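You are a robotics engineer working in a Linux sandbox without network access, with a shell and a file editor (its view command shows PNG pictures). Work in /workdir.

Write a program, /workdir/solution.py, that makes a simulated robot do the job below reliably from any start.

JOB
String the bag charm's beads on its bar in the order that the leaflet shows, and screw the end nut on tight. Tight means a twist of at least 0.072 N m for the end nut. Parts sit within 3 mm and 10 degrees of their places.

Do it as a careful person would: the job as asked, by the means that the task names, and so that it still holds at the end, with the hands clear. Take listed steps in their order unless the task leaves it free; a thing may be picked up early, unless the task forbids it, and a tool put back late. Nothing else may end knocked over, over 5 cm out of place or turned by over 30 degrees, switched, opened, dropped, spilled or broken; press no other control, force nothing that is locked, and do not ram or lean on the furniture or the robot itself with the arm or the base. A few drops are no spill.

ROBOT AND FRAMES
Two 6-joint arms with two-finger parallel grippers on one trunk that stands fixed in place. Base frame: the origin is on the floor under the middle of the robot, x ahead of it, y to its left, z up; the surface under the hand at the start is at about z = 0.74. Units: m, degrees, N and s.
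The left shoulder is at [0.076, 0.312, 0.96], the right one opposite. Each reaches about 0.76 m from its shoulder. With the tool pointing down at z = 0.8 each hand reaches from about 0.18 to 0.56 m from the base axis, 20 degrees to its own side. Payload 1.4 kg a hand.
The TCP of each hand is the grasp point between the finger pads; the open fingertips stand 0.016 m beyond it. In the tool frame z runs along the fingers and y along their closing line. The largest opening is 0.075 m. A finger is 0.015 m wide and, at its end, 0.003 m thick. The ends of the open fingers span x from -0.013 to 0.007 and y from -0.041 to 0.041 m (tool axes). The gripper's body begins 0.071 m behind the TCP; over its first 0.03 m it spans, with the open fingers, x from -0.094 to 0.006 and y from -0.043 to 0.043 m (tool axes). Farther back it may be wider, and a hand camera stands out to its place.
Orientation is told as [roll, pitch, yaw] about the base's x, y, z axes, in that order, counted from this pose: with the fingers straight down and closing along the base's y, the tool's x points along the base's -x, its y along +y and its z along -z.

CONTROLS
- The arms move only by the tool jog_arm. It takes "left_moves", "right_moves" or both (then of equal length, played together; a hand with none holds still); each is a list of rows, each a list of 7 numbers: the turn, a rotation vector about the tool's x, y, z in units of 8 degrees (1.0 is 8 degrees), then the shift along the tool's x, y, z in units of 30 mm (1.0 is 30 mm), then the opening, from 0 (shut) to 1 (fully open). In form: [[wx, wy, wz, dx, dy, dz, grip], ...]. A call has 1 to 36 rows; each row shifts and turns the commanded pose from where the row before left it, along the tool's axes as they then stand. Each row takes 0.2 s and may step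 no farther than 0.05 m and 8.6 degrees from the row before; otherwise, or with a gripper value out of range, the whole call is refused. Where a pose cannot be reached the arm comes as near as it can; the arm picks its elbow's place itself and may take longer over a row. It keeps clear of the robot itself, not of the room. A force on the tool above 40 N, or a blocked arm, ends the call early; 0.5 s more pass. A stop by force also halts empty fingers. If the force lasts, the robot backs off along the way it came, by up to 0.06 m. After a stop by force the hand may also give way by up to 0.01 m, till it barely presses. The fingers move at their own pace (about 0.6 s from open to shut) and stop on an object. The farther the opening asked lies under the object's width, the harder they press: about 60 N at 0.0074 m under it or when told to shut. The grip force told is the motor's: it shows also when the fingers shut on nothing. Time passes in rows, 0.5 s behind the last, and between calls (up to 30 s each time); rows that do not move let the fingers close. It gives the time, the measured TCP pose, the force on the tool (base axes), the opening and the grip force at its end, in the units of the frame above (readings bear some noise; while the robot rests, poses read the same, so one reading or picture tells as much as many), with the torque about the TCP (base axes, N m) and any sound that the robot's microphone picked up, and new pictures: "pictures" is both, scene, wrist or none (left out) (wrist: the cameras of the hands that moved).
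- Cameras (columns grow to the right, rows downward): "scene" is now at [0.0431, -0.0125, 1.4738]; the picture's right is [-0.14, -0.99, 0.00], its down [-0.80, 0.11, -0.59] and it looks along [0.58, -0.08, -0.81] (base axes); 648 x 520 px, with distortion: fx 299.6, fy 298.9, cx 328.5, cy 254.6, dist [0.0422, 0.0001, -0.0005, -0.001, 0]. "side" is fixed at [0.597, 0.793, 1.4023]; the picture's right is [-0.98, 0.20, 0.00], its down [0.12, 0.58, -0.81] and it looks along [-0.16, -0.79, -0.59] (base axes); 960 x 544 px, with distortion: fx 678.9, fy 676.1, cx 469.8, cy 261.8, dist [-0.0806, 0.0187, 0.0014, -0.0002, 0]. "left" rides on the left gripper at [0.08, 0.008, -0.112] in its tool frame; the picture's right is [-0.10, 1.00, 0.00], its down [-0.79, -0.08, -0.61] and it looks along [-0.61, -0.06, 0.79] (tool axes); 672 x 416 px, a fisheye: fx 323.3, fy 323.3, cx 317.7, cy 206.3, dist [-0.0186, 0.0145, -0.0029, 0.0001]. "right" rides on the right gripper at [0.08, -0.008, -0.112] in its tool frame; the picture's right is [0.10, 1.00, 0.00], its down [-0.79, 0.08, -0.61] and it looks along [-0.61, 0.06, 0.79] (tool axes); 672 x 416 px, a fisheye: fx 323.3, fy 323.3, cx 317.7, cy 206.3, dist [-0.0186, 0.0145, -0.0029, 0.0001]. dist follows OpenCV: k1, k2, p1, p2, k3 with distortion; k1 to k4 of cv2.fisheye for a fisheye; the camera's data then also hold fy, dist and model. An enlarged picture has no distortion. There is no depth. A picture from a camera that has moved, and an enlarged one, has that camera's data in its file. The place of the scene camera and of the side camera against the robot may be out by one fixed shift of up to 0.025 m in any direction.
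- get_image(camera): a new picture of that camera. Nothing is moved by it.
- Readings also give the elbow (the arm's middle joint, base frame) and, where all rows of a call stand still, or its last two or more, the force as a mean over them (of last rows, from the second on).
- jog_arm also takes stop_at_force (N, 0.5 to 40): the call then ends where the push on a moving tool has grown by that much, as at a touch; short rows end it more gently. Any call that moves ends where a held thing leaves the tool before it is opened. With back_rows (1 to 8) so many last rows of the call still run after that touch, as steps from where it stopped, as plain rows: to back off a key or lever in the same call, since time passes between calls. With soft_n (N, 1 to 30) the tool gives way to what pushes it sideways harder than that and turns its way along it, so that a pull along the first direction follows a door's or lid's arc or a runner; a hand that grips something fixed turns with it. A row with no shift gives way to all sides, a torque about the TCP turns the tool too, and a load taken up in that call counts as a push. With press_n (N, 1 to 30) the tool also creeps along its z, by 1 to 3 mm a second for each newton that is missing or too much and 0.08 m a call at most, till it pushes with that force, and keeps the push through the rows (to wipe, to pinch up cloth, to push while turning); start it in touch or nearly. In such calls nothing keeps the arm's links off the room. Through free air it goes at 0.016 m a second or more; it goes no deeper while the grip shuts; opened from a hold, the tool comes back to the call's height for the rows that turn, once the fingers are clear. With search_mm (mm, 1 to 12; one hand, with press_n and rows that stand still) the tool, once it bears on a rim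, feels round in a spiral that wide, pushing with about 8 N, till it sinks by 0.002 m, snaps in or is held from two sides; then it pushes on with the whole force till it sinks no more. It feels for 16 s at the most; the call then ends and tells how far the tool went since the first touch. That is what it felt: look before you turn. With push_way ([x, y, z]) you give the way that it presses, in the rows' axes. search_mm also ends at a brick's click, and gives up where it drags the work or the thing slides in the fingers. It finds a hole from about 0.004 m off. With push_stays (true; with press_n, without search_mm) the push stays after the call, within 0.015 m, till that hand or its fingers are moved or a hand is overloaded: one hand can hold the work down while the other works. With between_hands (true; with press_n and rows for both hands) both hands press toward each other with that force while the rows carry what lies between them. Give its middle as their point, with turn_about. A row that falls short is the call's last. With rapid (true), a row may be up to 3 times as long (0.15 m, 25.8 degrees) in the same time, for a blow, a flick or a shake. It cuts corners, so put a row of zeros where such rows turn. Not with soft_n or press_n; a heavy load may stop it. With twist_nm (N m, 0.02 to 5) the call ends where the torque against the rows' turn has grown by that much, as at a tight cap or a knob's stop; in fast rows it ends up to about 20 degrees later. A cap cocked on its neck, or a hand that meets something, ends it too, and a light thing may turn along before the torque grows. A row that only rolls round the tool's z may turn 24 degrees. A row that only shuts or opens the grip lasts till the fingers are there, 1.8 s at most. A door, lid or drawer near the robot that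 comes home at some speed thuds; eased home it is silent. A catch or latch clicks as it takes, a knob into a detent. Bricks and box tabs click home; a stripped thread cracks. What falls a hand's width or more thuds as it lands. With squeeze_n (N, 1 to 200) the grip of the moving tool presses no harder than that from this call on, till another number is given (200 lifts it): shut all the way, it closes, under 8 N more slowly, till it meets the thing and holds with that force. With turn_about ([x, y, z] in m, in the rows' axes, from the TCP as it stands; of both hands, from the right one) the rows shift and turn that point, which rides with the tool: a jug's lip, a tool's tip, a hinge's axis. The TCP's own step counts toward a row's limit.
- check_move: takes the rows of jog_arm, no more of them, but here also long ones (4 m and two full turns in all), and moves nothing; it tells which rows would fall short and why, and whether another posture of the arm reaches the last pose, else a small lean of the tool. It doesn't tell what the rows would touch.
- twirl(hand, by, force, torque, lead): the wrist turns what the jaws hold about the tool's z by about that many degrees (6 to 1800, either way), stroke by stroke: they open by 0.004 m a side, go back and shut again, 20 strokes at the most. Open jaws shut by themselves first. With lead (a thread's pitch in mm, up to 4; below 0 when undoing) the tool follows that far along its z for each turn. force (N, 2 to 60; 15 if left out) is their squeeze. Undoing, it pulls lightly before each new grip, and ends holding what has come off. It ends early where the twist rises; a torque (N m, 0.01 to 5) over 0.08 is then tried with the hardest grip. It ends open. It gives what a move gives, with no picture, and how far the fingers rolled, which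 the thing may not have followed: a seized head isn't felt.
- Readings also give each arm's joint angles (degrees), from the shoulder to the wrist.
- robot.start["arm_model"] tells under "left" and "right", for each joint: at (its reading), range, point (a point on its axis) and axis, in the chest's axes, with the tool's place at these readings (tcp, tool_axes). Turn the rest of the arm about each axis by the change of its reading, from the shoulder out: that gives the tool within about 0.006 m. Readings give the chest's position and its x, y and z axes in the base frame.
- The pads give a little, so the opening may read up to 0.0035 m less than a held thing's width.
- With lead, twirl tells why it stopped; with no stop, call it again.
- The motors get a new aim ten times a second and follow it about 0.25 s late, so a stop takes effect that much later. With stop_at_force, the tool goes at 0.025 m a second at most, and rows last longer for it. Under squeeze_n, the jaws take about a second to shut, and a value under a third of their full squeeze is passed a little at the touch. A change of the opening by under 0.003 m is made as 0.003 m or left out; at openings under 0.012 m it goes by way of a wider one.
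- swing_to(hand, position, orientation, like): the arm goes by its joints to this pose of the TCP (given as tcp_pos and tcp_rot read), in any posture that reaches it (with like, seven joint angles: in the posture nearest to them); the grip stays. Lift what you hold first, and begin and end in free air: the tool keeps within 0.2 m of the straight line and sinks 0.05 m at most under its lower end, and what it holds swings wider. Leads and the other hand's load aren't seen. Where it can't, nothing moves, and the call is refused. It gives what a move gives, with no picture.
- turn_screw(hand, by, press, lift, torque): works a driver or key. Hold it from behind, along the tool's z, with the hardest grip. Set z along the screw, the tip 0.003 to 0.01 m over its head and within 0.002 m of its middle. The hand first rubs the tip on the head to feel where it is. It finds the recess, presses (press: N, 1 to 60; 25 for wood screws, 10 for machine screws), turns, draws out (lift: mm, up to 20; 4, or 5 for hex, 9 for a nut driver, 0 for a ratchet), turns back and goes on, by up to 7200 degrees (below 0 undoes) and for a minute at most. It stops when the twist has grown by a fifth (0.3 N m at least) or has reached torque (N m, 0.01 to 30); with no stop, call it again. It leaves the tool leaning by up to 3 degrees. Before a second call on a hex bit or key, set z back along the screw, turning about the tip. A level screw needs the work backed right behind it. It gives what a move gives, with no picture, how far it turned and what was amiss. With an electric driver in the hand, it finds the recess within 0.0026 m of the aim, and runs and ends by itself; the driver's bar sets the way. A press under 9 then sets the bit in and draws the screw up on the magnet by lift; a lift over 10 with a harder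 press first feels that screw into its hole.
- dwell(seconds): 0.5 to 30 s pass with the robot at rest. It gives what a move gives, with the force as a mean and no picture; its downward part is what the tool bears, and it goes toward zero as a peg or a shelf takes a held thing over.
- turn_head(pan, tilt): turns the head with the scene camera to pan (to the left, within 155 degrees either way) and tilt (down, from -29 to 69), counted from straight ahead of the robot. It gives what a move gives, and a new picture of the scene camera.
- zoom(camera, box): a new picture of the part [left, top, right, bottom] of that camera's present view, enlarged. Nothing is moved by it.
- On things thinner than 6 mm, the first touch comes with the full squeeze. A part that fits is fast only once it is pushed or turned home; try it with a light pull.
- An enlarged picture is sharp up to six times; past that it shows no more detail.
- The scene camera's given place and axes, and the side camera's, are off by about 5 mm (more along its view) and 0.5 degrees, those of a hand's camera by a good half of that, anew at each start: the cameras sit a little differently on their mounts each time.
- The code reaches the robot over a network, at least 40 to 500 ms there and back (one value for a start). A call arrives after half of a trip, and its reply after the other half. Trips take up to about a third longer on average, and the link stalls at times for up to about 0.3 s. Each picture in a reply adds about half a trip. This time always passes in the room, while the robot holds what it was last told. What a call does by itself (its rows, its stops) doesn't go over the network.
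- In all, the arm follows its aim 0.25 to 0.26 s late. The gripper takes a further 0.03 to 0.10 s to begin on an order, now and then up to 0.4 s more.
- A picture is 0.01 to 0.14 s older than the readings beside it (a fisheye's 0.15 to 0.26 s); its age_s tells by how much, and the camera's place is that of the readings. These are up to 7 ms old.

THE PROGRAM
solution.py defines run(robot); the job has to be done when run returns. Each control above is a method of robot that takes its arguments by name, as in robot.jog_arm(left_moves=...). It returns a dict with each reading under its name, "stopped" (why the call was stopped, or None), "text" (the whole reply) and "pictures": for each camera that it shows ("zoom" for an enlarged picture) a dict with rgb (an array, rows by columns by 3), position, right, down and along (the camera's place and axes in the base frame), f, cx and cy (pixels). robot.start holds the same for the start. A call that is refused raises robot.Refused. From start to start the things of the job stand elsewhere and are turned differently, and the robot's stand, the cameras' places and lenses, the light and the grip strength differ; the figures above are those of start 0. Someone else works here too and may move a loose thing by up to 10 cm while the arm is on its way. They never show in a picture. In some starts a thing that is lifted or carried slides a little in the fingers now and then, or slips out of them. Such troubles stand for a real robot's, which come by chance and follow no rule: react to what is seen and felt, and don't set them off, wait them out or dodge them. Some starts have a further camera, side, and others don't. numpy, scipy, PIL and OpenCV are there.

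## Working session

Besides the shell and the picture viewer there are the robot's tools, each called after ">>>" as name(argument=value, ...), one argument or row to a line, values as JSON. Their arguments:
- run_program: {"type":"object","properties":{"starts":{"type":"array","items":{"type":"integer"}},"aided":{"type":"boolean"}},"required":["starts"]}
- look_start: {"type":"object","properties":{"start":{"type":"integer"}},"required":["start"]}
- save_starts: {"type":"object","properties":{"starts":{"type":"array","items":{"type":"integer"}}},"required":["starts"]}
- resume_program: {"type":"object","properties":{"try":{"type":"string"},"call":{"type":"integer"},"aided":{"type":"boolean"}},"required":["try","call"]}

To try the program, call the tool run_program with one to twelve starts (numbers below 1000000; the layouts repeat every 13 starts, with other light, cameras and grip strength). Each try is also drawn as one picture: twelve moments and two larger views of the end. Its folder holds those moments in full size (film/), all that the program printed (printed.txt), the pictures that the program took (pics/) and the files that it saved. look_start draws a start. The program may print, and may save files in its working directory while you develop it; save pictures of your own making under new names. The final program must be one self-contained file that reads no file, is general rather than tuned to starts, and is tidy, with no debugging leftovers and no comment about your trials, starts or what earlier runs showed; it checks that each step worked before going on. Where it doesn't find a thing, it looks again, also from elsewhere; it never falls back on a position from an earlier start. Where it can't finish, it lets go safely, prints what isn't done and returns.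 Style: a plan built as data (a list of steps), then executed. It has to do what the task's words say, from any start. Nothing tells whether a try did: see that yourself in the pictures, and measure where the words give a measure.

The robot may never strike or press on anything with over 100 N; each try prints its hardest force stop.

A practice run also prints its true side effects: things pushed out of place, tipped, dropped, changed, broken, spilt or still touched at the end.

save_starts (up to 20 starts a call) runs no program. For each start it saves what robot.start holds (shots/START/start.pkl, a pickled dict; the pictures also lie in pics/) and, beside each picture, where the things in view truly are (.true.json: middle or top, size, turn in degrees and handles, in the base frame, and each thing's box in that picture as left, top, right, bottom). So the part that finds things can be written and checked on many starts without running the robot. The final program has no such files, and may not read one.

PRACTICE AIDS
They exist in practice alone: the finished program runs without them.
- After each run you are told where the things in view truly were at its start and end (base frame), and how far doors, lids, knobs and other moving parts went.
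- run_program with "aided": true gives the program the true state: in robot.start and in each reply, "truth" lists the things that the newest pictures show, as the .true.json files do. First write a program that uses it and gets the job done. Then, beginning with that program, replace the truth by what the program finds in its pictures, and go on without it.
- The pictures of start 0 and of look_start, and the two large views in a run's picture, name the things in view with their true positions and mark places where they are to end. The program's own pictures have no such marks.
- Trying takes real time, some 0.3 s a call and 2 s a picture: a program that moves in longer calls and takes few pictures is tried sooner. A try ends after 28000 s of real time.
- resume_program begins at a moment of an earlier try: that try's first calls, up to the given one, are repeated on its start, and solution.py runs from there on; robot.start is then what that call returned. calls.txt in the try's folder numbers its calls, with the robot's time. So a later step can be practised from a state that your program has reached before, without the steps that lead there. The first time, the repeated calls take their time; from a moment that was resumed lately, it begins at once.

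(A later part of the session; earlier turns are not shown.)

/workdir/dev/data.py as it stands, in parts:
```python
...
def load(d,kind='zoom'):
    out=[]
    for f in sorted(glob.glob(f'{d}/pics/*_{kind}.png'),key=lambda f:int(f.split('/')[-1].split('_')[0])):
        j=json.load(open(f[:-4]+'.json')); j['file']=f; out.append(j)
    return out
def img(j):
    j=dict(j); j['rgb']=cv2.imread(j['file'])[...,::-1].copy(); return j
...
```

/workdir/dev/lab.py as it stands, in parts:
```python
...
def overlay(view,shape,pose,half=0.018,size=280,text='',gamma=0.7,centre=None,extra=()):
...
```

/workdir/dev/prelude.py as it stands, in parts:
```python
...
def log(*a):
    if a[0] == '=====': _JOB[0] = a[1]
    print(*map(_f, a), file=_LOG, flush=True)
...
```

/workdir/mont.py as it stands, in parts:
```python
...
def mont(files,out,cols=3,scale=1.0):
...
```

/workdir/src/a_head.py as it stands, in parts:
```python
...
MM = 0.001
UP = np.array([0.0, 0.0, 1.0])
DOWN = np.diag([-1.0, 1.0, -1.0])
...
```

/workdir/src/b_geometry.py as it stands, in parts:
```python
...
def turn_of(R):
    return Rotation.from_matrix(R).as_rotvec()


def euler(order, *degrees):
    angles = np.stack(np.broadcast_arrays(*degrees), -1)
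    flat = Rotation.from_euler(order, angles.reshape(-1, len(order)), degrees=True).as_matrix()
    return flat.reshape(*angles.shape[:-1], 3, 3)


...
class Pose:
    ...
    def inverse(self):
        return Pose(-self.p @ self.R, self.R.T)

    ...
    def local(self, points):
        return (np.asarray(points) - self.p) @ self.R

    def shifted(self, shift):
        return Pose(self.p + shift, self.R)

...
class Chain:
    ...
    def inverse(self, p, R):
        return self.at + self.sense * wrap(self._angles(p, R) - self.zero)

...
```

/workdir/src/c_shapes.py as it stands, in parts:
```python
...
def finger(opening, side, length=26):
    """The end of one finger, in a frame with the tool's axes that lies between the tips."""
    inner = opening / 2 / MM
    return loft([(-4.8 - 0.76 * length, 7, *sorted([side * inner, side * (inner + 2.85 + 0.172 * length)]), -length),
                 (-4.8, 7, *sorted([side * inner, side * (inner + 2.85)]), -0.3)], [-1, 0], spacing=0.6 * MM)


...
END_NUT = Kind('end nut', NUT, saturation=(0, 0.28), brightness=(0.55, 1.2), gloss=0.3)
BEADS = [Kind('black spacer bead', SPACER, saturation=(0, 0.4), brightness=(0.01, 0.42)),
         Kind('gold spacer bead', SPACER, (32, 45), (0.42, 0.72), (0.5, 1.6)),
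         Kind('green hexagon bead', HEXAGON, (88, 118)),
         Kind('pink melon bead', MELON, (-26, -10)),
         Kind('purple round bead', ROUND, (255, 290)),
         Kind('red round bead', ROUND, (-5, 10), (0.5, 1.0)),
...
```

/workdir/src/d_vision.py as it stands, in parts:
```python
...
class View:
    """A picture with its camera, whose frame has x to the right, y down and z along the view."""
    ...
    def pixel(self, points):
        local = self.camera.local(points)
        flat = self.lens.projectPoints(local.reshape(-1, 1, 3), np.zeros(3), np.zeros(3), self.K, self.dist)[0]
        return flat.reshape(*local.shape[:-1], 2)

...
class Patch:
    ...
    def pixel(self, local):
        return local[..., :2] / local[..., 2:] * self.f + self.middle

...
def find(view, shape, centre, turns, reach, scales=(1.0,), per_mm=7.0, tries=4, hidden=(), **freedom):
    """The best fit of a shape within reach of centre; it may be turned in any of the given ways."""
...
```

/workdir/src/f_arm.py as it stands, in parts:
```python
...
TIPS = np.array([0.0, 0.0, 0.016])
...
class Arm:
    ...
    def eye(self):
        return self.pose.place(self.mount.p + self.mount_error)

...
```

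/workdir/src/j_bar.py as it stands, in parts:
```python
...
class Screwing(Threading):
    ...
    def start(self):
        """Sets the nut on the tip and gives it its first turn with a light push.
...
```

```bash
cd /workdir && cat dev/prelude.py dev/lab.py dev/ed.py build.py rep.py bad.py ims.py nutlog.py; ls runs runs/022* | head -80
```

```text
import pickle as _pk
np.set_printoptions(precision=1, suppress=True, linewidth=200)
_T = {}; _IM = []; _LOG = open('log.txt', 'w')
def _f(a): return f'{a:.2f}'.rstrip('0').rstrip('.') if isinstance(a, (float, np.floating)) else str(a)
_JOB = ['']
def log(*a):
    if a[0] == '=====': _JOB[0] = a[1]
    print(*map(_f, a), file=_LOG, flush=True)
_Z = [0]; _META = []
def keep(reply):
    _Z[0] += 'zoom' in reply.get('pictures', {})
    for t in reply.get('truth') or []: _T[t['name']] = t
def heard(reply):
    for l in reply['text'].split('\n'):
        if 'sound' in l or 'thud' in l or 'crack' in l or 'click' in l: log('  HEARD', l[:80], [k for k in reply if 'sound' in k or 'hear' in k])
def truly(kind):
    t = _T.get(kind.name)
    return t and f"T{(np.array(t['centre']) * 1e3).round().astype(int).tolist()}|{t['tilt']:.0f}"
def tell(kind):
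    if _T: keep(_ROBOT.get_image(camera='scene')); log('  now', truly(kind))
def show(tag, view, shape, fit, *more):
    log(f'   {len(_IM)} {tag} {fit.score:.0f}/{fit.outline:.2f}', *more)
    size = 200; half = 0.015 if tag == 'bar' else 0.02
    if not hasattr(view, 'n'): view.n = _Z[0] - 1
    _META.append(dict(tag=tag, n=view.n, cam=(view.camera.p, view.camera.R), p=fit.pose.p, R=fit.pose.R, score=fit.score, job=_JOB[0]))
    P = Patch(view, fit.pose.p - (0.006 * UP if tag == 'bar' else 0), half, size / 2 / (half / MM))
    I = (255 * (np.clip(P.rgb, 0, 255) / 255.) ** 0.7).astype(np.uint8)[..., ::-1].copy()
    pts, n, l, w, o = shape.trace(P.camera.inverse() @ fit.pose)
    for u, oo in zip(P.pixel(pts), o): cv2.circle(I, (int(round(u[0])), int(round(u[1]))), 0, (0, 255, 0) if oo else (0, 0, 255), -1)
    cv2.putText(I, f'{len(_IM)} {tag} {fit.score:.0f}/{fit.outline:.2f}', (2, 12), cv2.FONT_HERSHEY_SIMPLEX, 0.42, (255, 255, 0), 1)
    _IM.append(cv2.imencode('.jpg', I, [cv2.IMWRITE_JPEG_QUALITY, 92])[1].tobytes())
_run = run
def run(robot):
    global _ROBOT
    _ROBOT = robot; keep(robot.start)
    try: _run(robot)
    except Exception:
        import traceback; print(traceback.format_exc()[-900:]); log(traceback.format_exc()[-1500:])
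    finally: _pk.dump(_IM, open('ims.pkl', 'wb')); _pk.dump(_META, open('meta.pkl', 'wb'))
import sys,glob; sys.path.insert(0,'/workdir')
def log(*a): pass
heard=keep=show=tell=truly=log
for _f in sorted(glob.glob('/workdir/src/*.py')): exec(compile(open(_f).read(),_f,'exec'))
exec(open('/workdir/dev/data.py').read())
from mont import mont
import time
np.set_printoptions(precision=2,suppress=True,linewidth=170)
def overlay(view,shape,pose,half=0.018,size=280,text='',gamma=0.7,centre=None,extra=()):
    P=Patch(view,pose.p if centre is None else centre,half,size/2/(half/MM))
    I=(255*(np.clip(P.rgb,0,255)/255.)**gamma).astype(np.uint8)[...,::-1].copy()
    for sh,po in [(shape,pose),*extra]:
        if sh is None: continue
        pts,n,l,w,o=sh.trace(P.camera.inverse()@po)
        for u,oo in zip(P.pixel(pts),o): cv2.circle(I,(int(round(u[0])),int(round(u[1]))),0 if not oo else 1,(0,255,0) if oo else (0,0,255),-1)
    for i,t in enumerate(text.split('\n')): cv2.putText(I,t,(2,12+13*i),cv2.FONT_HERSHEY_SIMPLEX,0.42,(255,255,0),1)
    return I
import re
def sub(f, a, b, n=1):
    s=open(f).read(); assert s.count(a)>=1, (f,a); open(f,'w').write(s.replace(a,b) if n==0 else s.replace(a,b,n))
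def block(f, start, end, new):
    s=open(f).read(); i=s.index(start); j=len(s) if end is None else s.index(end,i+1); open(f,'w').write(s[:i]+new+s[j:])
import glob,sys,re
src=''.join(open(f).read() for f in sorted(glob.glob('/workdir/src/*.py')))
if sys.argv[1:2]==['final']:
    src=''.join(l for l in src.splitlines(True) if '#DEV' not in l)
else:
    src+='\n'+open('/workdir/dev/prelude.py').read()+'\n'+'\n'.join(sys.argv[1:])+'\n'
compile(src,'solution.py','exec'); open('/workdir/solution.py','w').write(src); print(len(src.splitlines()),'lines')
import sys,glob,re
for s in sys.argv[1:]:
    d=sorted(glob.glob(f'runs/*_start{s}'))[-1]; txt=open(d+'/log.txt').read(); out=[]
    for sec in txt.split('===== ')[5:]:
        n=sec[:2]; g=len(re.findall('gauge',sec)); p=len(re.findall('  put ',sec)); m=len(re.findall('  miss ',sec))
        if n in('ti','ta'): continue
        out.append(f"{n}:m{m}g{g}"+'P'*p+'!'*sec.count('!!')+'v'*sec.count('peered')+'H'*sec.count('HEARD'))
    S=re.findall(r' stroke (\S+) (\S+) (\S+) (\S+)',txt)
    print(s,' '.join(out),'|',len(S),S and S[-1][0],' '.join(b+'*'*(c=='True') for a,b,c,e in S[-4:]),'stops',sum(c=='True' for a,b,c,e in S),re.findall(r'tight route \S+',txt)[:3] or '')
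import sys,glob,re,os
pat=sys.argv[1]; tags=sys.argv[2].split(','); n=int(sys.argv[3]); args=[]
for s in sys.argv[4:]:
    L=open(sorted(glob.glob(f'runs/*_start{s}'))[-1]+'/log.txt').read().split('\n')
    for i,l in enumerate(L):
        if l.startswith('!!') and re.search(pat,l):
            idx=[x.split()[0] for x in L[:i] if re.match(r'   \d+ ',x) and x.split()[1] in tags][-n:]
            args.append(f"{s}@{','.join(idx)}"); print(s,idx,l[3:60])
os.system('python ims.py '+' '.join(args))
import sys,glob,pickle,cv2,numpy as np
from mont import mont
def rundir(s): return sorted(glob.glob(f'/workdir/runs/*_start{s}'))[-1]
if __name__=='__main__':
    out=[]
    for arg in sys.argv[1:]:
        s,sel=arg.split('@'); IM=pickle.load(open(rundir(s)+'/ims.pkl','rb'))
        for part in sel.split(','):
            idx=range(len(IM))[slice(*[int(x) if x else None for x in part.split(':')])] if ':' in part else [int(part)]
            out+=[cv2.imdecode(np.frombuffer(IM[i],np.uint8),1) for i in idx]
    mont(out,'/tmp/m1.png',8,1)
import sys,glob,re
for s in sys.argv[1:]:
    d=sorted(glob.glob(f'runs/*_start{s}'))[-1]; L=open(d+'/log.txt').read().split('===== nut')[-1].split('\n')
    print('--',d); row=[]; now=''
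    for l in L:
        if 'stroke' in l:
            w=l.split(); row.append(w[2]+('*'+w[4] if w[3]=='True' else ''))
        elif re.search('!!|rehearsed|strays|grasp|put |HEARD|survey|stop:',l):
            if row: print('  T:',' '.join(row)); row=[]
            print(l[:110])
    if row: print('  T:',' '.join(row))
runs:
002_start0
004_start0
005_start0
005_start1
005_start8
006_start0
007_start0
008_start0
009_start0
010_start0
011_start0
012_start0
013_start0
014_start0
015_start13
015_start14
015_start15
015_start16
015_start17
015_start18
015_start19
015_start20
015_start21
015_start22
015_start23
015_start24
016_start25
017_start39
017_start40
017_start41
017_start42
017_start43
017_start44
017_start45
017_start46
017_start47
017_start48
017_start49
017_start50
018_start0
019_start0
019_start3
020_start0
020_start1
020_start3
020_start7
021_start0
021_start2
022_start1
022_start10
022_start11
022_start12
022_start2
022_start4
022_start5
022_start6
022_start8
022_start9

runs/022_start1:
calls.txt
film
film.png
ims.pkl
log.txt
meta.pkl
pics
printed.txt
solution.py

runs/022_start10:
calls.txt
film
film.png
ims.pkl
log.txt
meta.pkl
pics
printed.txt
```

```bash
cd /workdir && cat dev/data.py | head -60; cat mont.py; python rep.py 1 2 4 5 6 8 9 10 11 12; grep -h '!!' runs/022*/log.txt | sort | uniq -c | sort -rn
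```

```text
import glob,json,pickle,cv2,numpy as np
def load(d,kind='zoom'):
    out=[]
    for f in sorted(glob.glob(f'{d}/pics/*_{kind}.png'),key=lambda f:int(f.split('/')[-1].split('_')[0])):
        j=json.load(open(f[:-4]+'.json')); j['file']=f; out.append(j)
    return out
def img(j):
    j=dict(j); j['rgb']=cv2.imread(j['file'])[...,::-1].copy(); return j
RUNS=sorted(glob.glob('/workdir/runs/017_*'))+['/workdir/runs/016_start25']
def dataset(runs=RUNS):
    for d in runs:
        L=pickle.load(open(d+'/log.pkl','rb')); Z=load(d)
        for m,z in zip(L['meta'],Z): m['pic']=z
        L['dir']=d; L['start']=int(d.split('start')[-1]); yield L
def truth(L,name):
    for k,t in L['T'].items():
        if name in k: return t
import cv2,numpy as np,sys
def mont(files,out,cols=3,scale=1.0):
    ims=[cv2.imread(f) if isinstance(f,str) else f for f in files]
    ims=[cv2.resize(i,None,fx=scale,fy=scale,interpolation=cv2.INTER_AREA if scale<1 else cv2.INTER_CUBIC) for i in ims]
    for i,f in zip(ims,files):
        if isinstance(f,str): cv2.putText(i,f.split('/')[-1][:-4],(4,14),cv2.FONT_HERSHEY_SIMPLEX,0.45,(0,0,255),1)
    h=max(i.shape[0] for i in ims); w=max(i.shape[1] for i in ims)
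    rows=(len(ims)+cols-1)//cols
    M=np.zeros((rows*h,cols*w,3),np.uint8)
    for k,i in enumerate(ims):
        M[k//cols*h:k//cols*h+i.shape[0],k%cols*w:k%cols*w+i.shape[1]]=i
    cv2.imwrite(out,M)
if __name__=='__main__':
    mont(sys.argv[4:],sys.argv[1],int(sys.argv[2]),float(sys.argv[3]))
1 go:m2g5P!H te:m2g6P! wh:m3g7PP pi:m1g5 ye:m1g6 pu:m1g6 bl:m2g5P nu:m4g3PP | 28 6.17 0.03 0.03 -0.01* 0.18 stops 1 
2 go:m1g6H te:m1g10 wh:m2g10P pi:m1g5 ye:m2g4 pu:m1g6 bl:m1g5 nu:m3g3P | 28 6.19 0.06 0.03 -0.05* 0.2 stops 1 
4 go:m3g12PPH te:m4g6PPP wh:m1g6 pi:m1g9 ye:m1g5 pu:m2g21P! bl:m1g10 nu:m3g2P | 23 5.26 0.02 0.04 0.06 0.07 stops 0 
5 go:m1g8 te:m1g6 wh:m1g11 pi:m1g4 ye:m2g6P pu:m3g14PP!! bl:m1g10 nu:m1g8 | 32 6.21 0.05 0.08 -0.03* 0.2 stops 1 
6 go:m1g7 te:m2g6PH wh:m1g7 pi:m1g5 ye:m1g6 pu:m2g5P bl:m1g6 nu:m2g8P!v | 32 6.18 0.01 0.05 -0.01* 0.14 stops 1 
8 go:m1g7 te:m2g6 wh:m1g8 pi:m1g9 ye:m2g5P! pu:m3g6PP bl:m1g5 nu:m1g5 | 34 6.32 0.05* 0.12 -0.07* 0.23 stops 2 
9 go:m1g21H te:m1g7 wh:m1g13 pi:m1g8 ye:m1g7 pu:m3g10P! bl:m1g11 nu:m1g4 | 28 6.19 0.07 0.02 -0.03* 0.16 stops 1 
10 go:m2g6P! te:m1g7 wh:m1g9 pi:m2g5 ye:m1g8 pu:m5g9PPP! bl:m1g5! nu:m14g17PPPPPP!!!!!!v | 28 6.07 0.02 0.1 -0.08* 0.21 stops 1 
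11 go:m2g8PH te:m1g7v wh:m1g8 pi:m1g4 ye:m1g6 pu:m2g4P bl:m1g5 nu:m1g4 | 28 6.14 0.03 0.04 -0.02* 0.19 stops 1 ['tight route -1.18']
12 go:m1g4 te:m3g4PP wh:m1g4 pi:m1g5 ye:m3g5PP! pu:m1g4 bl:m1g11 nu:m2g6P! | 28 6.18 0.02 0.01 -0.02* 0.22 stops 1 
      6 !! the fingers would not settle around the end nut
      3 !! the right camera does not show the end nut
      2 !! the right camera does not show the gold spacer bead
      2 !! the left camera does not show the end nut
      2 !! the fingers could not get down around the end nut
      1 !! the yellow cube bead is not where it was seen
      1 !! the teal round bead is not where it was seen
      1 !! the right camera does not show the yellow cube bead
      1 !! the right camera does not show the purple round bead
      1 !! the purple round bead would not settle over the bar
      1 !! the purple round bead is not where it was seen
      1 !! the left camera does not show the purple round bead
      1 !! the hand cannot hold the purple round bead upright over the bar
      1 !! the end nut would not settle over the bar
      1 !! the black spacer bead is not where it was seen
```

```bash
cd /workdir && python - <<'E'
import pickle,glob,numpy as np
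for d in sorted(glob.glob('runs/022*')):
    M=pickle.load(open(d+'/meta.pkl','rb'))
    from collections import defaultdict
    S=defaultdict(list)
    for i,m in enumerate(M):
        if m['tag']=='side': S[m['job'][:3]].append(round(m['score']))
    print(d[9:], ' '.join(f"{k}:{min(v)}-{int(np.median(v))}({len(v)})" for k,v in S.items()))
E
```

```text
start1 gol:-4-16(6) tea:7-8(6) whi:23-25(7) pin:19-23(5) yel:30-35(6) pur:7-17(6) bla:8-14(5) nut:10-11(3)
start10 gol:-6-22(7) tea:6-6(7) whi:26-33(9) pin:9-13(5) yel:17-28(8) pur:7-11(9) bla:13-15(5) nut:2-9(20)
start11 gol:12-14(8) tea:6-10(7) whi:22-28(8) pin:17-19(4) yel:23-26(6) pur:4-7(4) bla:6-11(5) nut:7-9(4)
start12 gol:14-18(4) tea:8-12(4) whi:26-31(4) pin:14-20(5) yel:0-36(6) pur:8-13(4) bla:9-12(11) nut:-8-13(7)
start2 gol:15-18(6) tea:12-16(10) whi:26-31(10) pin:24-26(5) yel:28-30(4) pur:17-19(6) bla:12-16(5) nut:11-12(3)
start4 gol:14-16(12) tea:7-7(6) whi:22-26(6) pin:18-23(9) yel:15-17(5) pur:4-8(21) bla:17-19(10) nut:10-12(2)
start5 gol:12-16(8) tea:7-14(6) whi:14-17(11) pin:22-22(4) yel:25-26(6) pur:2-7(15) bla:12-13(10) nut:9-11(8)
start6 gol:14-15(7) tea:8-15(6) whi:23-30(7) pin:23-24(5) yel:32-34(6) pur:8-13(5) bla:10-13(6) nut:-7-14(9)
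start8 gol:11-16(7) tea:10-11(6) whi:22-23(8) pin:18-25(9) yel:23-25(5) pur:7-8(6) bla:14-16(5) nut:5-17(5)
start9 gol:9-13(21) tea:7-10(7) whi:12-16(13) pin:13-19(8) yel:16-20(7) pur:2-13(11) bla:10-14(11) nut:15-15(4)
```

```bash
cd /workdir && cat > dev/sideview.py <<'E'
exec(open('/workdir/dev/lab.py').read())
def rundir(s): return sorted(glob.glob(f'/workdir/runs/*_start{s}'))[-1]
def whole(s,i,scale=0.6):
    d=rundir(s); M=pickle.load(open(d+'/meta.pkl','rb')); Z=load(d); m=M[i]
    v=View(img(Z[m['n']]),Pose(*m['cam'])); I=(255*(v.rgb/255.)**0.75).astype(np.uint8)[...,::-1].copy()
    u=v.pixel(m['p']).astype(int); cv2.drawMarker(I,tuple(map(int,u)),(0,255,0),cv2.MARKER_CROSS,16,1)
    cv2.putText(I,f"{s}@{i} {m['tag']} {m['job'][:5]} {m['score']:.0f}",(4,24),cv2.FONT_HERSHEY_SIMPLEX,0.8,(255,255,0),2)
    return cv2.resize(I,(380,380),interpolation=cv2.INTER_AREA)
if __name__=='__main__':
    out=[]
    for a in sys.argv[1:]:
        s,sel=a.split('@'); out+=[whole(s,int(i)) for i in sel.split(',')]
    mont(out,'/tmp/m1.png',4,1)
E
python - <<'E'
import pickle,glob
for d in sorted(glob.glob('/workdir/runs/022*')):
    M=pickle.load(open(d+'/meta.pkl','rb'))
    print(d[-7:],[(i,m['job'][:3],round(m['score'])) for i,m in enumerate(M) if m['tag']=='side' and m['score']<4.5])
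E
```

```text
_start1 [(10, 'gol', -4)]
start10 [(11, 'gol', -6), (326, 'nut', 2), (411, 'nut', 2), (434, 'nut', 2), (457, 'nut', 4)]
start11 [(183, 'pur', 4), (185, 'pur', 4)]
start12 [(114, 'yel', 0), (233, 'nut', -8)]
_start2 []
_start4 [(219, 'pur', 4), (243, 'pur', 4), (247, 'pur', 4)]
_start5 [(220, 'pur', 2)]
_start6 [(235, 'nut', -7)]
_start8 []
_start9 [(264, 'pur', 2)]
```

```bash
cd /workdir && python dev/sideview.py 1@10 10@11,326,411 11@183 12@114,233 4@219,243 5@220 6@235 9@264; sed -n 1,30p runs/022_start1/log.txt | cut -c1-150
```

```text
===== find the bar and read the leaflet
leaflet ['gol', 'tea', 'whi', 'pin', 'yel', 'pur', 'bla'] [0.  0.  0.1 0.  0.  0.  0. ] 0
===== check the hands' cameras
left mount [ 6.  -2.9 -4. ] 0.84
right mount [ 4.2  2.1 -0.1] 0.84
===== measure where the bar stands
   0 bar 28/0.80 [-7.7  1.7 -3.7]
===== find the parts
survey gol60 pin50 gre43 yel38 pur37 red35 end32 tea30 bla27 whi27 bla14 bla12 whi12 whi11 whi10 whi9
===== gold spacer bead
 grasp left -18 40 0 0 0.43 True
   1 rec 52/0.77 True
 seen [-6.9  5.7 -1.3] 2.44 T[542, 150, 757]|0
 grasp left -18 40 0 0 -1.17 True
   2 fol 50/0.79 [-1.5 -2.7 -0.1]
   3 fol 51/0.83 [0.2 0.5 0.1]
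   4 fol 37/0.61 [-0.  -0.5 -0.1]
  miss [-0.9  0.5 -1.8]
  left [-1.4  1.  -1.7]
   5 hold 41/0.64 [ 6.   0.2 12.6] [ 0. -0.  1.] 15.2
   6 hold 42/0.72 [ 5.2  0.2 13.7] [ 0. -0.  1.] 15.2
   7 bar 29/0.82 [-3.   1.4 -2.3]
   8 bar 8/0.58 [-10.3  -6.6 -25.7]
   9 hold 42/0.71 [ 5.6  0.4 13.6] [ 0. -0.  1.] 15.2
   10 side -4/0.15 [-7.4  2.9  8.5]
!! the right camera does not show the gold spacer bead
  put [0.4 0.  0.7] -36 40
  touch [-0.  -0.3 -0.3  0.4  0.3 -0.7  2.5  2.9]
  now T[451, 21, 745]|0
survey gol70 pin46 gre45 yel38 pur38 tea36 red35 end33 whi28 bla27 bla15 whi13 bla12 whi12 whi9 whi9
```

View /tmp/m1.png

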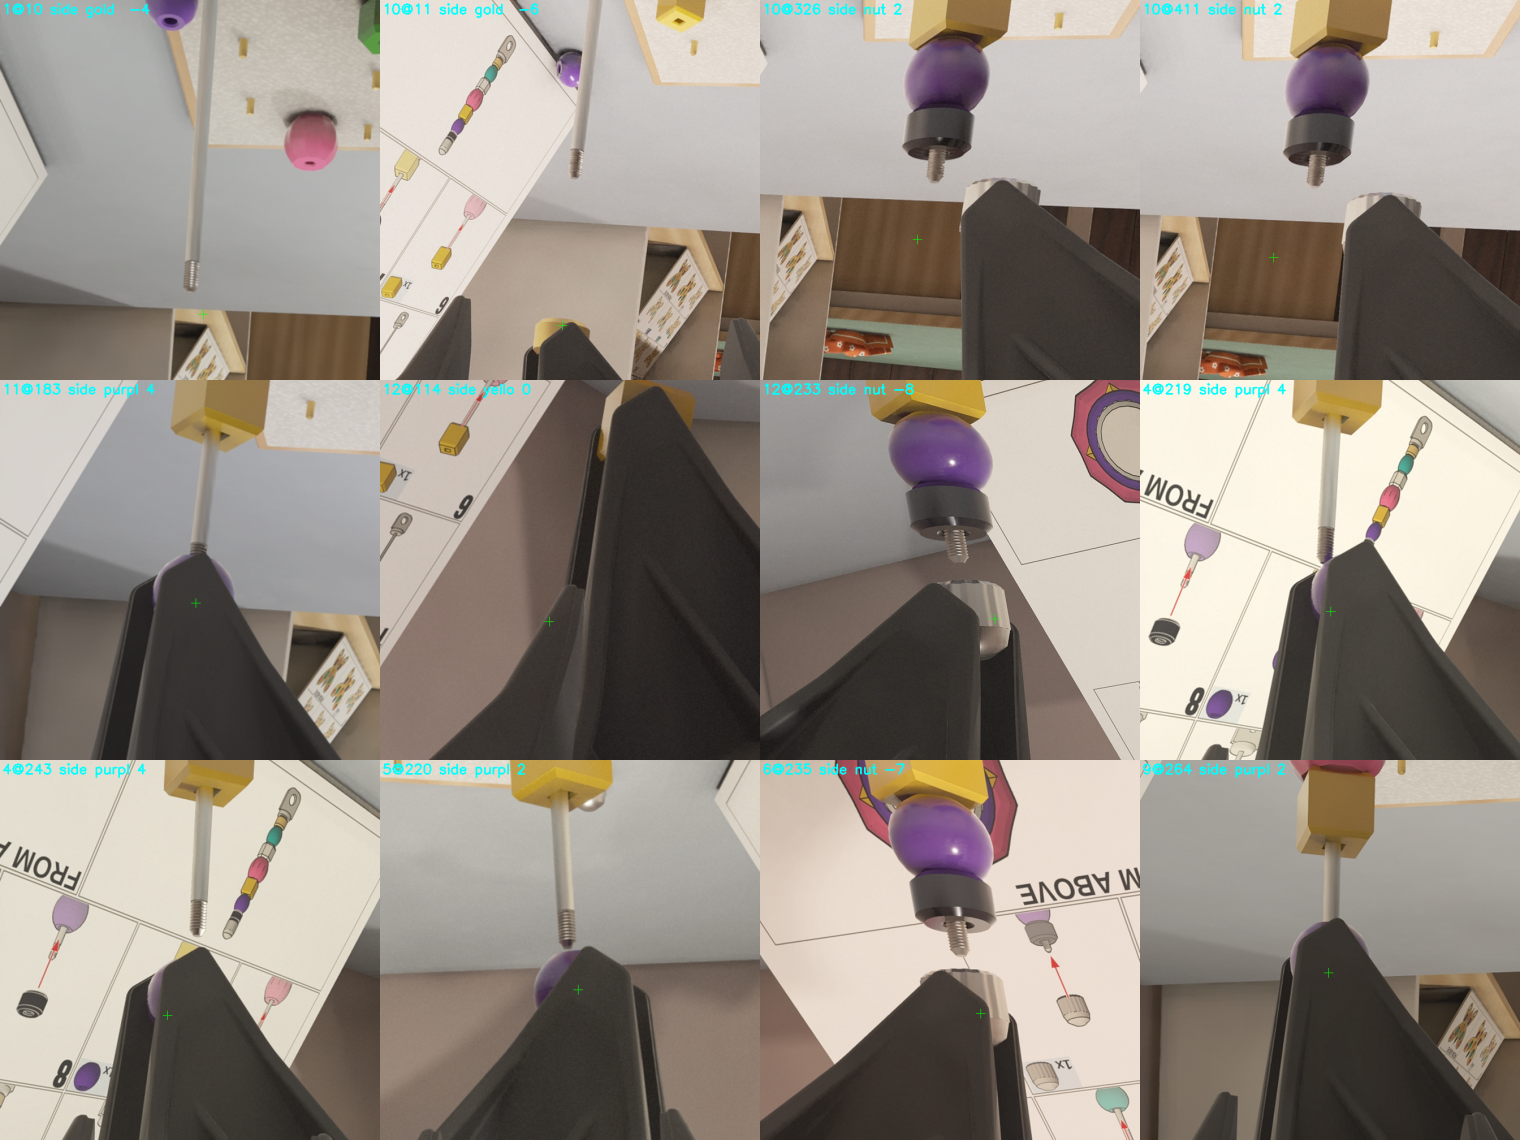

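```bash
cd /workdir && python - <<'E'
import glob,re
for d in sorted(glob.glob('runs/022*')):
    L=open(d+'/log.txt').read().split('\n'); out=[]
    for i,l in enumerate(L):
        w=l.split()
        if len(w)>2 and w[1]=='bar' and i+2<len(L) and L[i-1].split()[1:2]==['bar'] and L[i+1].split()[1:2]==['hold'] and L[i+2].split()[1:2]==['side']:
            f=lambda s:(s.split()[2].split('/')[0]+':'+','.join(str(round(float(x))) for x in re.findall(r'-?[\d.]+',s.split('[')[1])[:3]))
            g=next((x for x in L[i:i+7] if 'gauge' in x),'')
            out.append(f"  {w[0]:>4} own {f(L[i-1]):16} watch {f(l):16} side {f(L[i+2]):14} {g[8:32]}")
    print(d); print('\n'.join(out))
E
```

```text
runs/022_start1
     8 own 29:-3,1,-2       watch 8:-10,-7,-26     side -4:-7,3,8      
    22 own 29:-2,1,-2       watch 12:-9,3,5        side 18:2,-1,4      [ 5.1 -0.6 34.8] [-1.   
    54 own 25:-4,7,5        watch 20:-5,0,-4       side 11:2,2,-2      [ 5.7 -5.2 16.6] [-1.   
    92 own 29:-4,0,-3       watch 17:-10,4,11      side 27:2,-3,-2     [ 5.8  0.2 29.3] [-2.4  
   125 own 28:-2,1,-3       watch 13:-10,4,7       side 26:2,-1,2      [ 3.5 -0.7 29.6] [1.  1.
   150 own 28:-3,1,-3       watch 16:-10,4,11      side 39:3,-2,-2     [ 4.9 -2.5 30.1] [-3.5  
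   179 own 29:-2,1,-3       watch 18:-10,4,11      side 18:2,-2,-2     [ 3.7 -0.5 27.2] [0.9 1.
   212 own 25:-2,0,-3       watch 20:-10,4,11      side 18:3,-2,-2     [ 6.4 -1.6 25.9] [1.6 0.
   252 own 28:0,0,0         watch 18:-10,5,9       side 17:2,4,-1      [ 3.7  1.9 25.9] [-1.  0
runs/022_start10
     9 own 27:-1,-1,-18     watch 12:-1,-3,-11     side -6:1,1,9       
    23 own 28:-2,-1,-18     watch 14:0,0,-2        side 22:0,-3,4      [-2.7 -2.7 52.2] [1.  0.
    53 own 26:-2,-1,-18     watch 16:0,0,-2        side 8:-1,-2,4      [-2.8 -1.5 48.1] [-0.5  
    85 own 26:-1,2,5        watch 8:-7,1,-6        side 34:4,1,-1      [-1.1 -0.  13.7] [-3.8  
   129 own 28:-1,-1,-18     watch 14:0,-1,-2       side 9:0,0,3        [-3.5 -2.6 47. ] [0.9 1.
   154 own 28:-2,-1,-18     watch 14:0,0,-2        side 38:-3,-6,4     [-2.9 -3.4 47.8] [ 3.5 -
   205 own 26:1,3,4         watch 25:-7,1,-6       side 11:6,3,-2      [ 1.8 -1.2 20.1] [ 3.7 -
   225 own 27:-1,-1,-18     watch 14:0,-1,-2       side 16:-1,-1,4     [-2.1 -3.2 49.3] [2.2 3.
   266 own 30:-3,2,-14      watch 18:1,1,4         side 18:-1,0,-1     [-0.1 -3.1 36.9] [-5.2 -
   320 own 22:1,0,1         watch 26:1,0,8         side 14:7,2,5       [13.3 -0.6 29.2] [2.9 0.
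   346 own 28:0,-1,0        watch 23:1,2,8         side 13:10,0,-1     [14.6 -0.6 32.2] [1.9 0.
   405 own 28:1,0,0         watch 24:1,1,8         side 14:9,0,2       [14.2  0.3 33.8] [2.  0.
   428 own 30:0,0,0         watch 25:1,1,8         side 7:6,-2,1       [ 9.2 -1.2 32. ] [1.7 0.
   451 own 28:0,0,0         watch 25:1,1,8         side 10:-9,-1,1     [-6.7 -3.  33.7] [1.2 0.
runs/022_start11
    13 own 21:-3,0,4        watch 13:-5,0,-5       side 20:5,-1,-2     [ 4.6 -3.6 23.5] [1.2 1.
    49 own 23:1,8,-4        watch 14:-1,-2,4       side 14:1,4,-2      [-0.9 -5.9 23.9] [-2.9  
    82 own 21:-3,2,4        watch 16:-5,0,-6       side 28:4,-1,-1     [ 3.2 -4.3 23.5] [-0.5  
   118 own 22:-2,1,3        watch 14:-5,0,-6       side 23:5,-3,-2     [ 3.8 -4.1 22.5] [-0.7 -
   139 own 22:-2,0,3        watch 15:-4,0,-5       side 31:6,-1,-2     [ 1.3 -3.3 24.1] [-0.1  
   173 own 19:-4,2,4        watch 14:-5,0,-5       side 12:2,-1,-1     [ 4.8 -5.6 24.5] [-3.  -
   193 own 27:-4,4,5        watch 12:-4,0,-5       side 15:2,0,0       [ 4.7 -2.9 23.1] [-0.9 -
   221 own 42:0,0,0         watch 20:0,20,-7       side 10:5,0,1       [ 4.8  1.4 29.7] [ 2.6 -
runs/022_start12
     8 own 26:-6,-2,-11     watch 28:-10,-3,7      side 20:-2,3,0      [ 3.   1.  36.9] [0.2 0.
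    41 own 21:-8,-3,-10     watch 27:-10,-3,7      side 19:-3,1,2      [ 3.3  3.1 39.7] [0.3 0.
    61 own 21:-7,-3,-10     watch 31:-9,-3,7       side 35:-2,4,1      [ 2.1  2.8 37.7] [-1.4 -
    81 own 24:-9,-7,8       watch 15:-8,-1,-17     side 25:5,-4,-2     [ 9.   2.7 12.4] [-0.1  
   112 own 25:-8,-8,8       watch 18:15,-2,27      side 0:4,-3,-2      
   126 own 21:-8,-3,-10     watch 27:-10,-3,7      side 37:-3,5,2      [ 4.8  2.6 37.8] [-0.7 -
   151 own 21:-8,-3,-9      watch 29:-9,-3,7       side 16:-3,1,2      [ 3.7  2.3 37.4] [0.5 1.
   172 own 24:-4,-1,-13     watch 30:-9,-3,7       side 17:1,2,-2      [ 3.2  2.1 37.7] [-1.8 -
   227 own 34:0,1,-2        watch 22:-2,-6,16      side 13:3,3,-2      [-1.9  1.1 33.7] [-2.1 -
   249 own 37:0,0,-2        watch 24:-2,-6,16      side 13:2,3,-2      [-1.3  0.9 33.8] [-2.9 -
runs/022_start2
    10 own 25:7,-4,-7       watch 15:3,0,3         side 18:2,-2,0      [-6.3  5.6 35.7] [-1.1  
    39 own 26:4,-2,-6       watch 16:4,0,3         side 12:-3,0,4      [-5.6  6.3 35.8] [0.5 0.
    89 own 27:7,-4,-8       watch 16:3,0,3         side 30:0,-4,1      [-6.   6.5 34. ] [-0.3  
   135 own 26:7,-5,-8       watch 16:4,-1,3        side 28:0,-3,1      [-6.6  6.7 36.5] [1.7 0.
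   162 own 26:6,-4,-7       watch 18:3,0,3         side 32:0,-5,1      [-7.   6.  34.9] [-1.8  
   183 own 28:7,-5,-8       watch 15:3,0,3         side 20:-1,-3,2     [-7.8  4.3 37.5] [-2.6 -
   212 own 34:7,-4,-7       watch 16:4,0,3         side 19:1,-1,1      [-8.1  6.  34.4] [-2.  -
   247 own 36:0,0,0         watch 34:3,-4,8        side 14:0,-1,0      [-0.   4.4 24.8] [-1.1  
runs/022_start4
    18 own 24:-8,5,6        watch 23:-4,3,-3       side 18:1,-2,-1     [ 7.9 -7.8 16.8] [1.8 1.
    84 own 26:-9,6,6        watch 24:-4,4,-3       side 14:-1,1,1      [ 9.3 -5.3 15. ] [0.1 4.
   113 own 24:-8,5,6        watch 23:-4,4,-3       side 31:0,-3,-1     [ 8.  -6.7 13.5] [3.2 1.
   142 own 24:-8,2,4        watch 20:-5,3,-6       side 24:3,-3,1      [ 6.4 -6.4 19.5] [-0.2  
   183 own 24:-7,1,4        watch 20:-5,3,-8       side 21:3,-5,2      [ 6.8 -5.2 21.4] [3.1 2.
   209 own 24:-8,5,5        watch 26:-4,4,-3       side 8:0,0,-1       [ 7.5 -7.3 16.1] [-3.8  
   260 own 25:-8,3,4        watch 23:-4,4,-3       side 16:2,-1,-2     [ 7.4 -7.  17.1] [0.6 4.
   310 own 28:-8,6,7        watch 21:-4,4,-3       side 19:1,0,0       [ 7.7 -4.5 15.4] [2.8 5.
   364 own 29:0,0,1         watch 23:-3,9,-8       side 10:3,0,-1      [ 3.8 -1.1 24.9] [ 6.4 -
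runs/022_start5
     7 own 28:-3,-2,6       watch 15:-10,6,10      side 17:7,0,-5      [ 6.3 -2.6 13.1] [1.4 0.
    45 own 27:-5,19,6       watch 23:-4,-1,3       side 16:3,5,1       [  8.6 -16.4  20. ] [-0.
    73 own 28:-5,19,6       watch 23:-4,-2,4       side 18:4,2,0       [  7.8 -16.6  16.6] [-1.
   121 own 29:-1,-2,5       watch 17:-10,6,10      side 24:8,0,-6      [ 6.4 -1.8 11.3] [0.9 1.
   148 own 29:-2,-2,5       watch 15:-10,6,10      side 27:8,2,-6      [ 4.3 -3.2 12.1] [0.5 0.
   184 own 28:-3,21,4       watch 22:-4,-1,3       side 9:5,2,-1       [ 10.6 -17.8  16.2] [-0.
   232 own 29:-1,-2,6       watch 13:-10,5,6       side 14:6,-2,-1     [ 5.  -0.2 16. ] [-0.7 -
   257 own 24:-1,21,4       watch 20:-4,-2,3       side 14:9,2,-2      [  8.  -17.5  20. ] [-0.
   307 own 38:-1,1,0        watch 15:2,-1,13       side 12:0,1,0       [ 0.9 -2.2 28.1] [-1.1 -
runs/022_start6
     8 own 23:-4,4,-3       watch 15:2,-2,-6       side 15:-4,3,1      [-2.  -2.3 25.1] [3.3 0.
    44 own 26:1,-3,-2       watch 30:-4,0,-1       side 18:0,3,1       [-1.3  0.9 24.2] [ 0.5 -
    73 own 26:1,-3,-2       watch 27:-5,-1,-1      side 33:2,2,0       [-2.7  1.1 27. ] [1.5 1.
   106 own 24:-4,4,-2       watch 18:2,-2,-5       side 25:-5,2,2      [-2.2 -3.6 25.7] [0.9 1.
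   130 own 26:0,-3,-1       watch 30:-5,-1,-1      side 36:0,1,1       [-1.7  1.7 24.4] [1.6 0.
   163 own 24:-4,4,-3       watch 17:2,-2,-5       side 13:-6,0,1      [-3.7 -3.6 27.7] [4.7 2.
   188 own 25:0,2,-5        watch 25:2,-2,-6       side 17:0,0,-1      [-1.3 -1.7 24.5] [3.4 0.
   221 own 35:0,-1,0        watch 26:3,-1,-6       side 19:-1,4,1      [-0.  -8.5 28.9] [-0.8  
   248 own 39:0,-1,0        watch 30:3,-1,-6       side 15:-3,-5,3     [ 0.6 -0.9 28.5] [-0.4  
runs/022_start8
     8 own 27:-6,2,7        watch 11:-4,3,7        side 16:0,4,-2      [ 5.1 -0.8 13.4] [ 4.5 -
    43 own 29:-8,3,8        watch 13:-4,3,6        side 13:-2,3,0      [ 4.1 -0.9 16.5] [-0.9  
    73 own 28:2,16,4        watch 21:-4,-1,3       side 24:7,5,-1      [  1.3 -16.5  13.9] [ 0.
   110 own 28:-9,4,8        watch 14:-4,3,7        side 25:-2,6,0      [ 4.3 -1.4 12.7] [1.4 1.
   156 own 26:-6,1,6        watch 12:-4,3,7        side 26:2,4,-2      [ 5.2 -3.  16.3] [ 3.1 -
   190 own 28:1,17,4        watch 20:-4,-1,3       side 10:7,2,-2      [  3.9 -14.9  20.4] [5.4
   220 own 33:-1,15,6       watch 21:-4,-1,3       side 14:4,4,1       [  6.  -12.1  23.3] [-1.
   249 own 43:0,0,0         watch 32:1,1,13        side 16:-4,-2,2     [-0.8 -1.6 27.8] [1.2 2.
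runs/022_start9
     7 own 32:1,1,9         watch 9:-5,6,16        side 12:6,-3,-4     [ 5.3 -3.4  7.2] [0.6 1.
    92 own 19:3,30,12       watch 25:0,-2,9        side 12:4,2,0       [  1.1 -26.6  12.2] [-5.
   126 own 31:1,30,13       watch 24:0,-2,9        side 17:5,4,0       [  3.1 -27.2  10.1] [-0.
   179 own 32:0,1,9         watch 14:-6,6,16       side 20:7,3,-5      [ 3.  -2.3  7.4] [-0.3 -
   214 own 30:0,1,8         watch 14:-6,5,11       side 18:7,0,-1      [ 3.8 -4.8 13.2] [0.6 0.
   248 own 31:0,1,9         watch 10:-6,5,10       side 14:7,2,0       [ 3.4 -3.3 11.9] [ 1.  -
   277 own 31:0,1,9         watch 9:-6,5,12        side 13:6,1,-1      [ 4.5 -5.1 11.6] [0.9 1.
   306 own 26:-1,28,14      watch 22:0,-2,8        side 14:2,1,2       [  4.1 -27.4  13.6] [0.5
   358 own 42:3,0,1         watch 27:-7,6,16       side 18:3,0,1       [-0.1  1.6 28.8] [3.2 2.
```

```bash
cd /workdir && ls runs/022_start1/pics | sed -n 20,26p; cat runs/022_start1/pics/$(ls runs/022_start1/pics | grep zoom.json | sed -n 30p) | tr -d ' \n' | cut -c1-700; echo; sed -n 60,66p runs/022_start1/calls.txt | cut -c1-300; cat start0/pics/000_left.json | tr -d ' \n' | cut -c1-600
```

```text
014_zoom.png
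017_zoom.json
017_zoom.png
018_zoom.json
018_zoom.png
019_zoom.json
019_zoom.png
{"position":[0.0422,0.0078,1.4722],"right":[0.0886,-0.9961,0.0],"down":[-0.8159,-0.0725,-0.5737],"along":[0.5714,0.0508,-0.8191],"f":1889.0,"cx":-558.7,"cy":-73.8,"age_s":0.1}

60 119.2 s zoom
61 123.3 s zoom
62 123.7 s zoom
63 124.2 s zoom
64 126.6 s zoom
65 129.1 s zoom
66 130.9 s zoom
{"position":[0.172,0.4798,1.1067],"right":[0.0938,0.9955,0.01],"down":[0.7861,-0.0802,0.613],"along":[0.611,-0.0497,-0.7901],"f":323.3,"cx":317.7,"cy":206.3,"fy":323.3,"dist":[-0.0186,0.0145,-0.0029,0.0001],"model":"fisheye","age_s":0.247}
```

```bash
cd /workdir && ls shots | tr '\n' ' '; cat > dev/sides.py <<'E'
exec(open('/workdir/dev/lab.py').read())
import re
def mounts(s):
    S=pickle.load(open(f'/workdir/shots/{s}/start.pkl','rb')); out={}
    for side in 'left','right':
        pose=Pose(np.array(S[side+'_tcp_pos']),euler('xyz',*S[side+'_tcp_rot'])@DOWN)
        out[side]=pose.inverse()@View(S['pictures'][side]).camera
    return out
KIND={k.name[:3]:k for k in BEADS}; KIND['nut']=END_NUT
def sides(d):
    s=int(d.split('start')[-1]); M=pickle.load(open(d+'/meta.pkl','rb')); Z=load(d); mt=mounts(s)
    L=open(d+'/log.txt').read().split('\n'); line={}; arm={}; cur=None
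    for l in L:
        w=l.split()
        if w[:1]==['grasp']: cur=w[1]
        if re.match(r'   \d+ ',l): line[int(w[0])]=l; arm[int(w[0])]=cur
    for i,m in enumerate(M):
        if m['tag']!='side': continue
        h=M[i-1]; nums=[float(x) for x in re.findall(r'-?\d+\.?\d*',line[i-1].split('[',1)[1])]
        R=h['cam'][1]@mt[arm[i]].R.T; tool=Pose(h['p']-R@np.array(nums[:3])*MM,R)
        moved=np.array([float(x) for x in re.findall(r'-?\d+\.?\d*',line[i].split('[',1)[1])][:3])*MM
        yield dict(s=s,i=i,kind=KIND[m['job'][:3]],tool=tool,part=Pose(h['p'],h['R']),width=nums[-1]*MM,pic=Z[m['n']],cam=Pose(*m['cam']),
                   fit=Pose(m['p'],m['R']),guess=m['p']-moved,score=m['score'],first=M[i-2]['tag']=='bar' and M[i-3]['tag']=='bar' and M[i-4]['tag']=='hold',own=(Z[h['n']],Pose(*h['cam'])),arm=arm[i])
D=[x for d in sorted(glob.glob('/workdir/runs/022_*')) for x in sides(d)]
E
cat > /tmp/t1.py <<'E'
exec(open('/workdir/dev/sides.py').read())
print(len(D))
rng=np.random.default_rng(0); out=[]
for k in rng.choice(len(D),12,replace=False):
    x=D[k]; v=View(img(x['pic']),x['cam'])
    tips=(x['tool']@Pose(TIPS,np.eye(3))).shifted(x['guess']-x['part'].p)
    near=1 if tips.local(v.camera.p)[1]>0 else -1
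    sh=finger(x['width'],near,30)
    t=time.time(); f=find(v,sh,tips.p,[tips.R],0.012,(0.92,1,1.08),5,3,depth=0.01,tilt=4)
    out.append(overlay(v,sh,f.pose,0.03,380,f"{x['s']}@{x['i']} {f.score:.0f}/{f.outline:.2f} {time.time()-t:.2f}\n{(f.pose.p-tips.p)/MM}\n{np.degrees(turn_of(f.pose.R@tips.R.T))}",centre=f.pose.p+0.012*UP,extra=[(finger(x['width'],-near,30),f.pose)]))
mont(out,'/tmp/m1.png',4,1)
E
python /tmp/t1.py
```

```text
0 1 10 1001 1002 11 12 13 14 2 26 27 3 4 5 6 7 8 9 577
```

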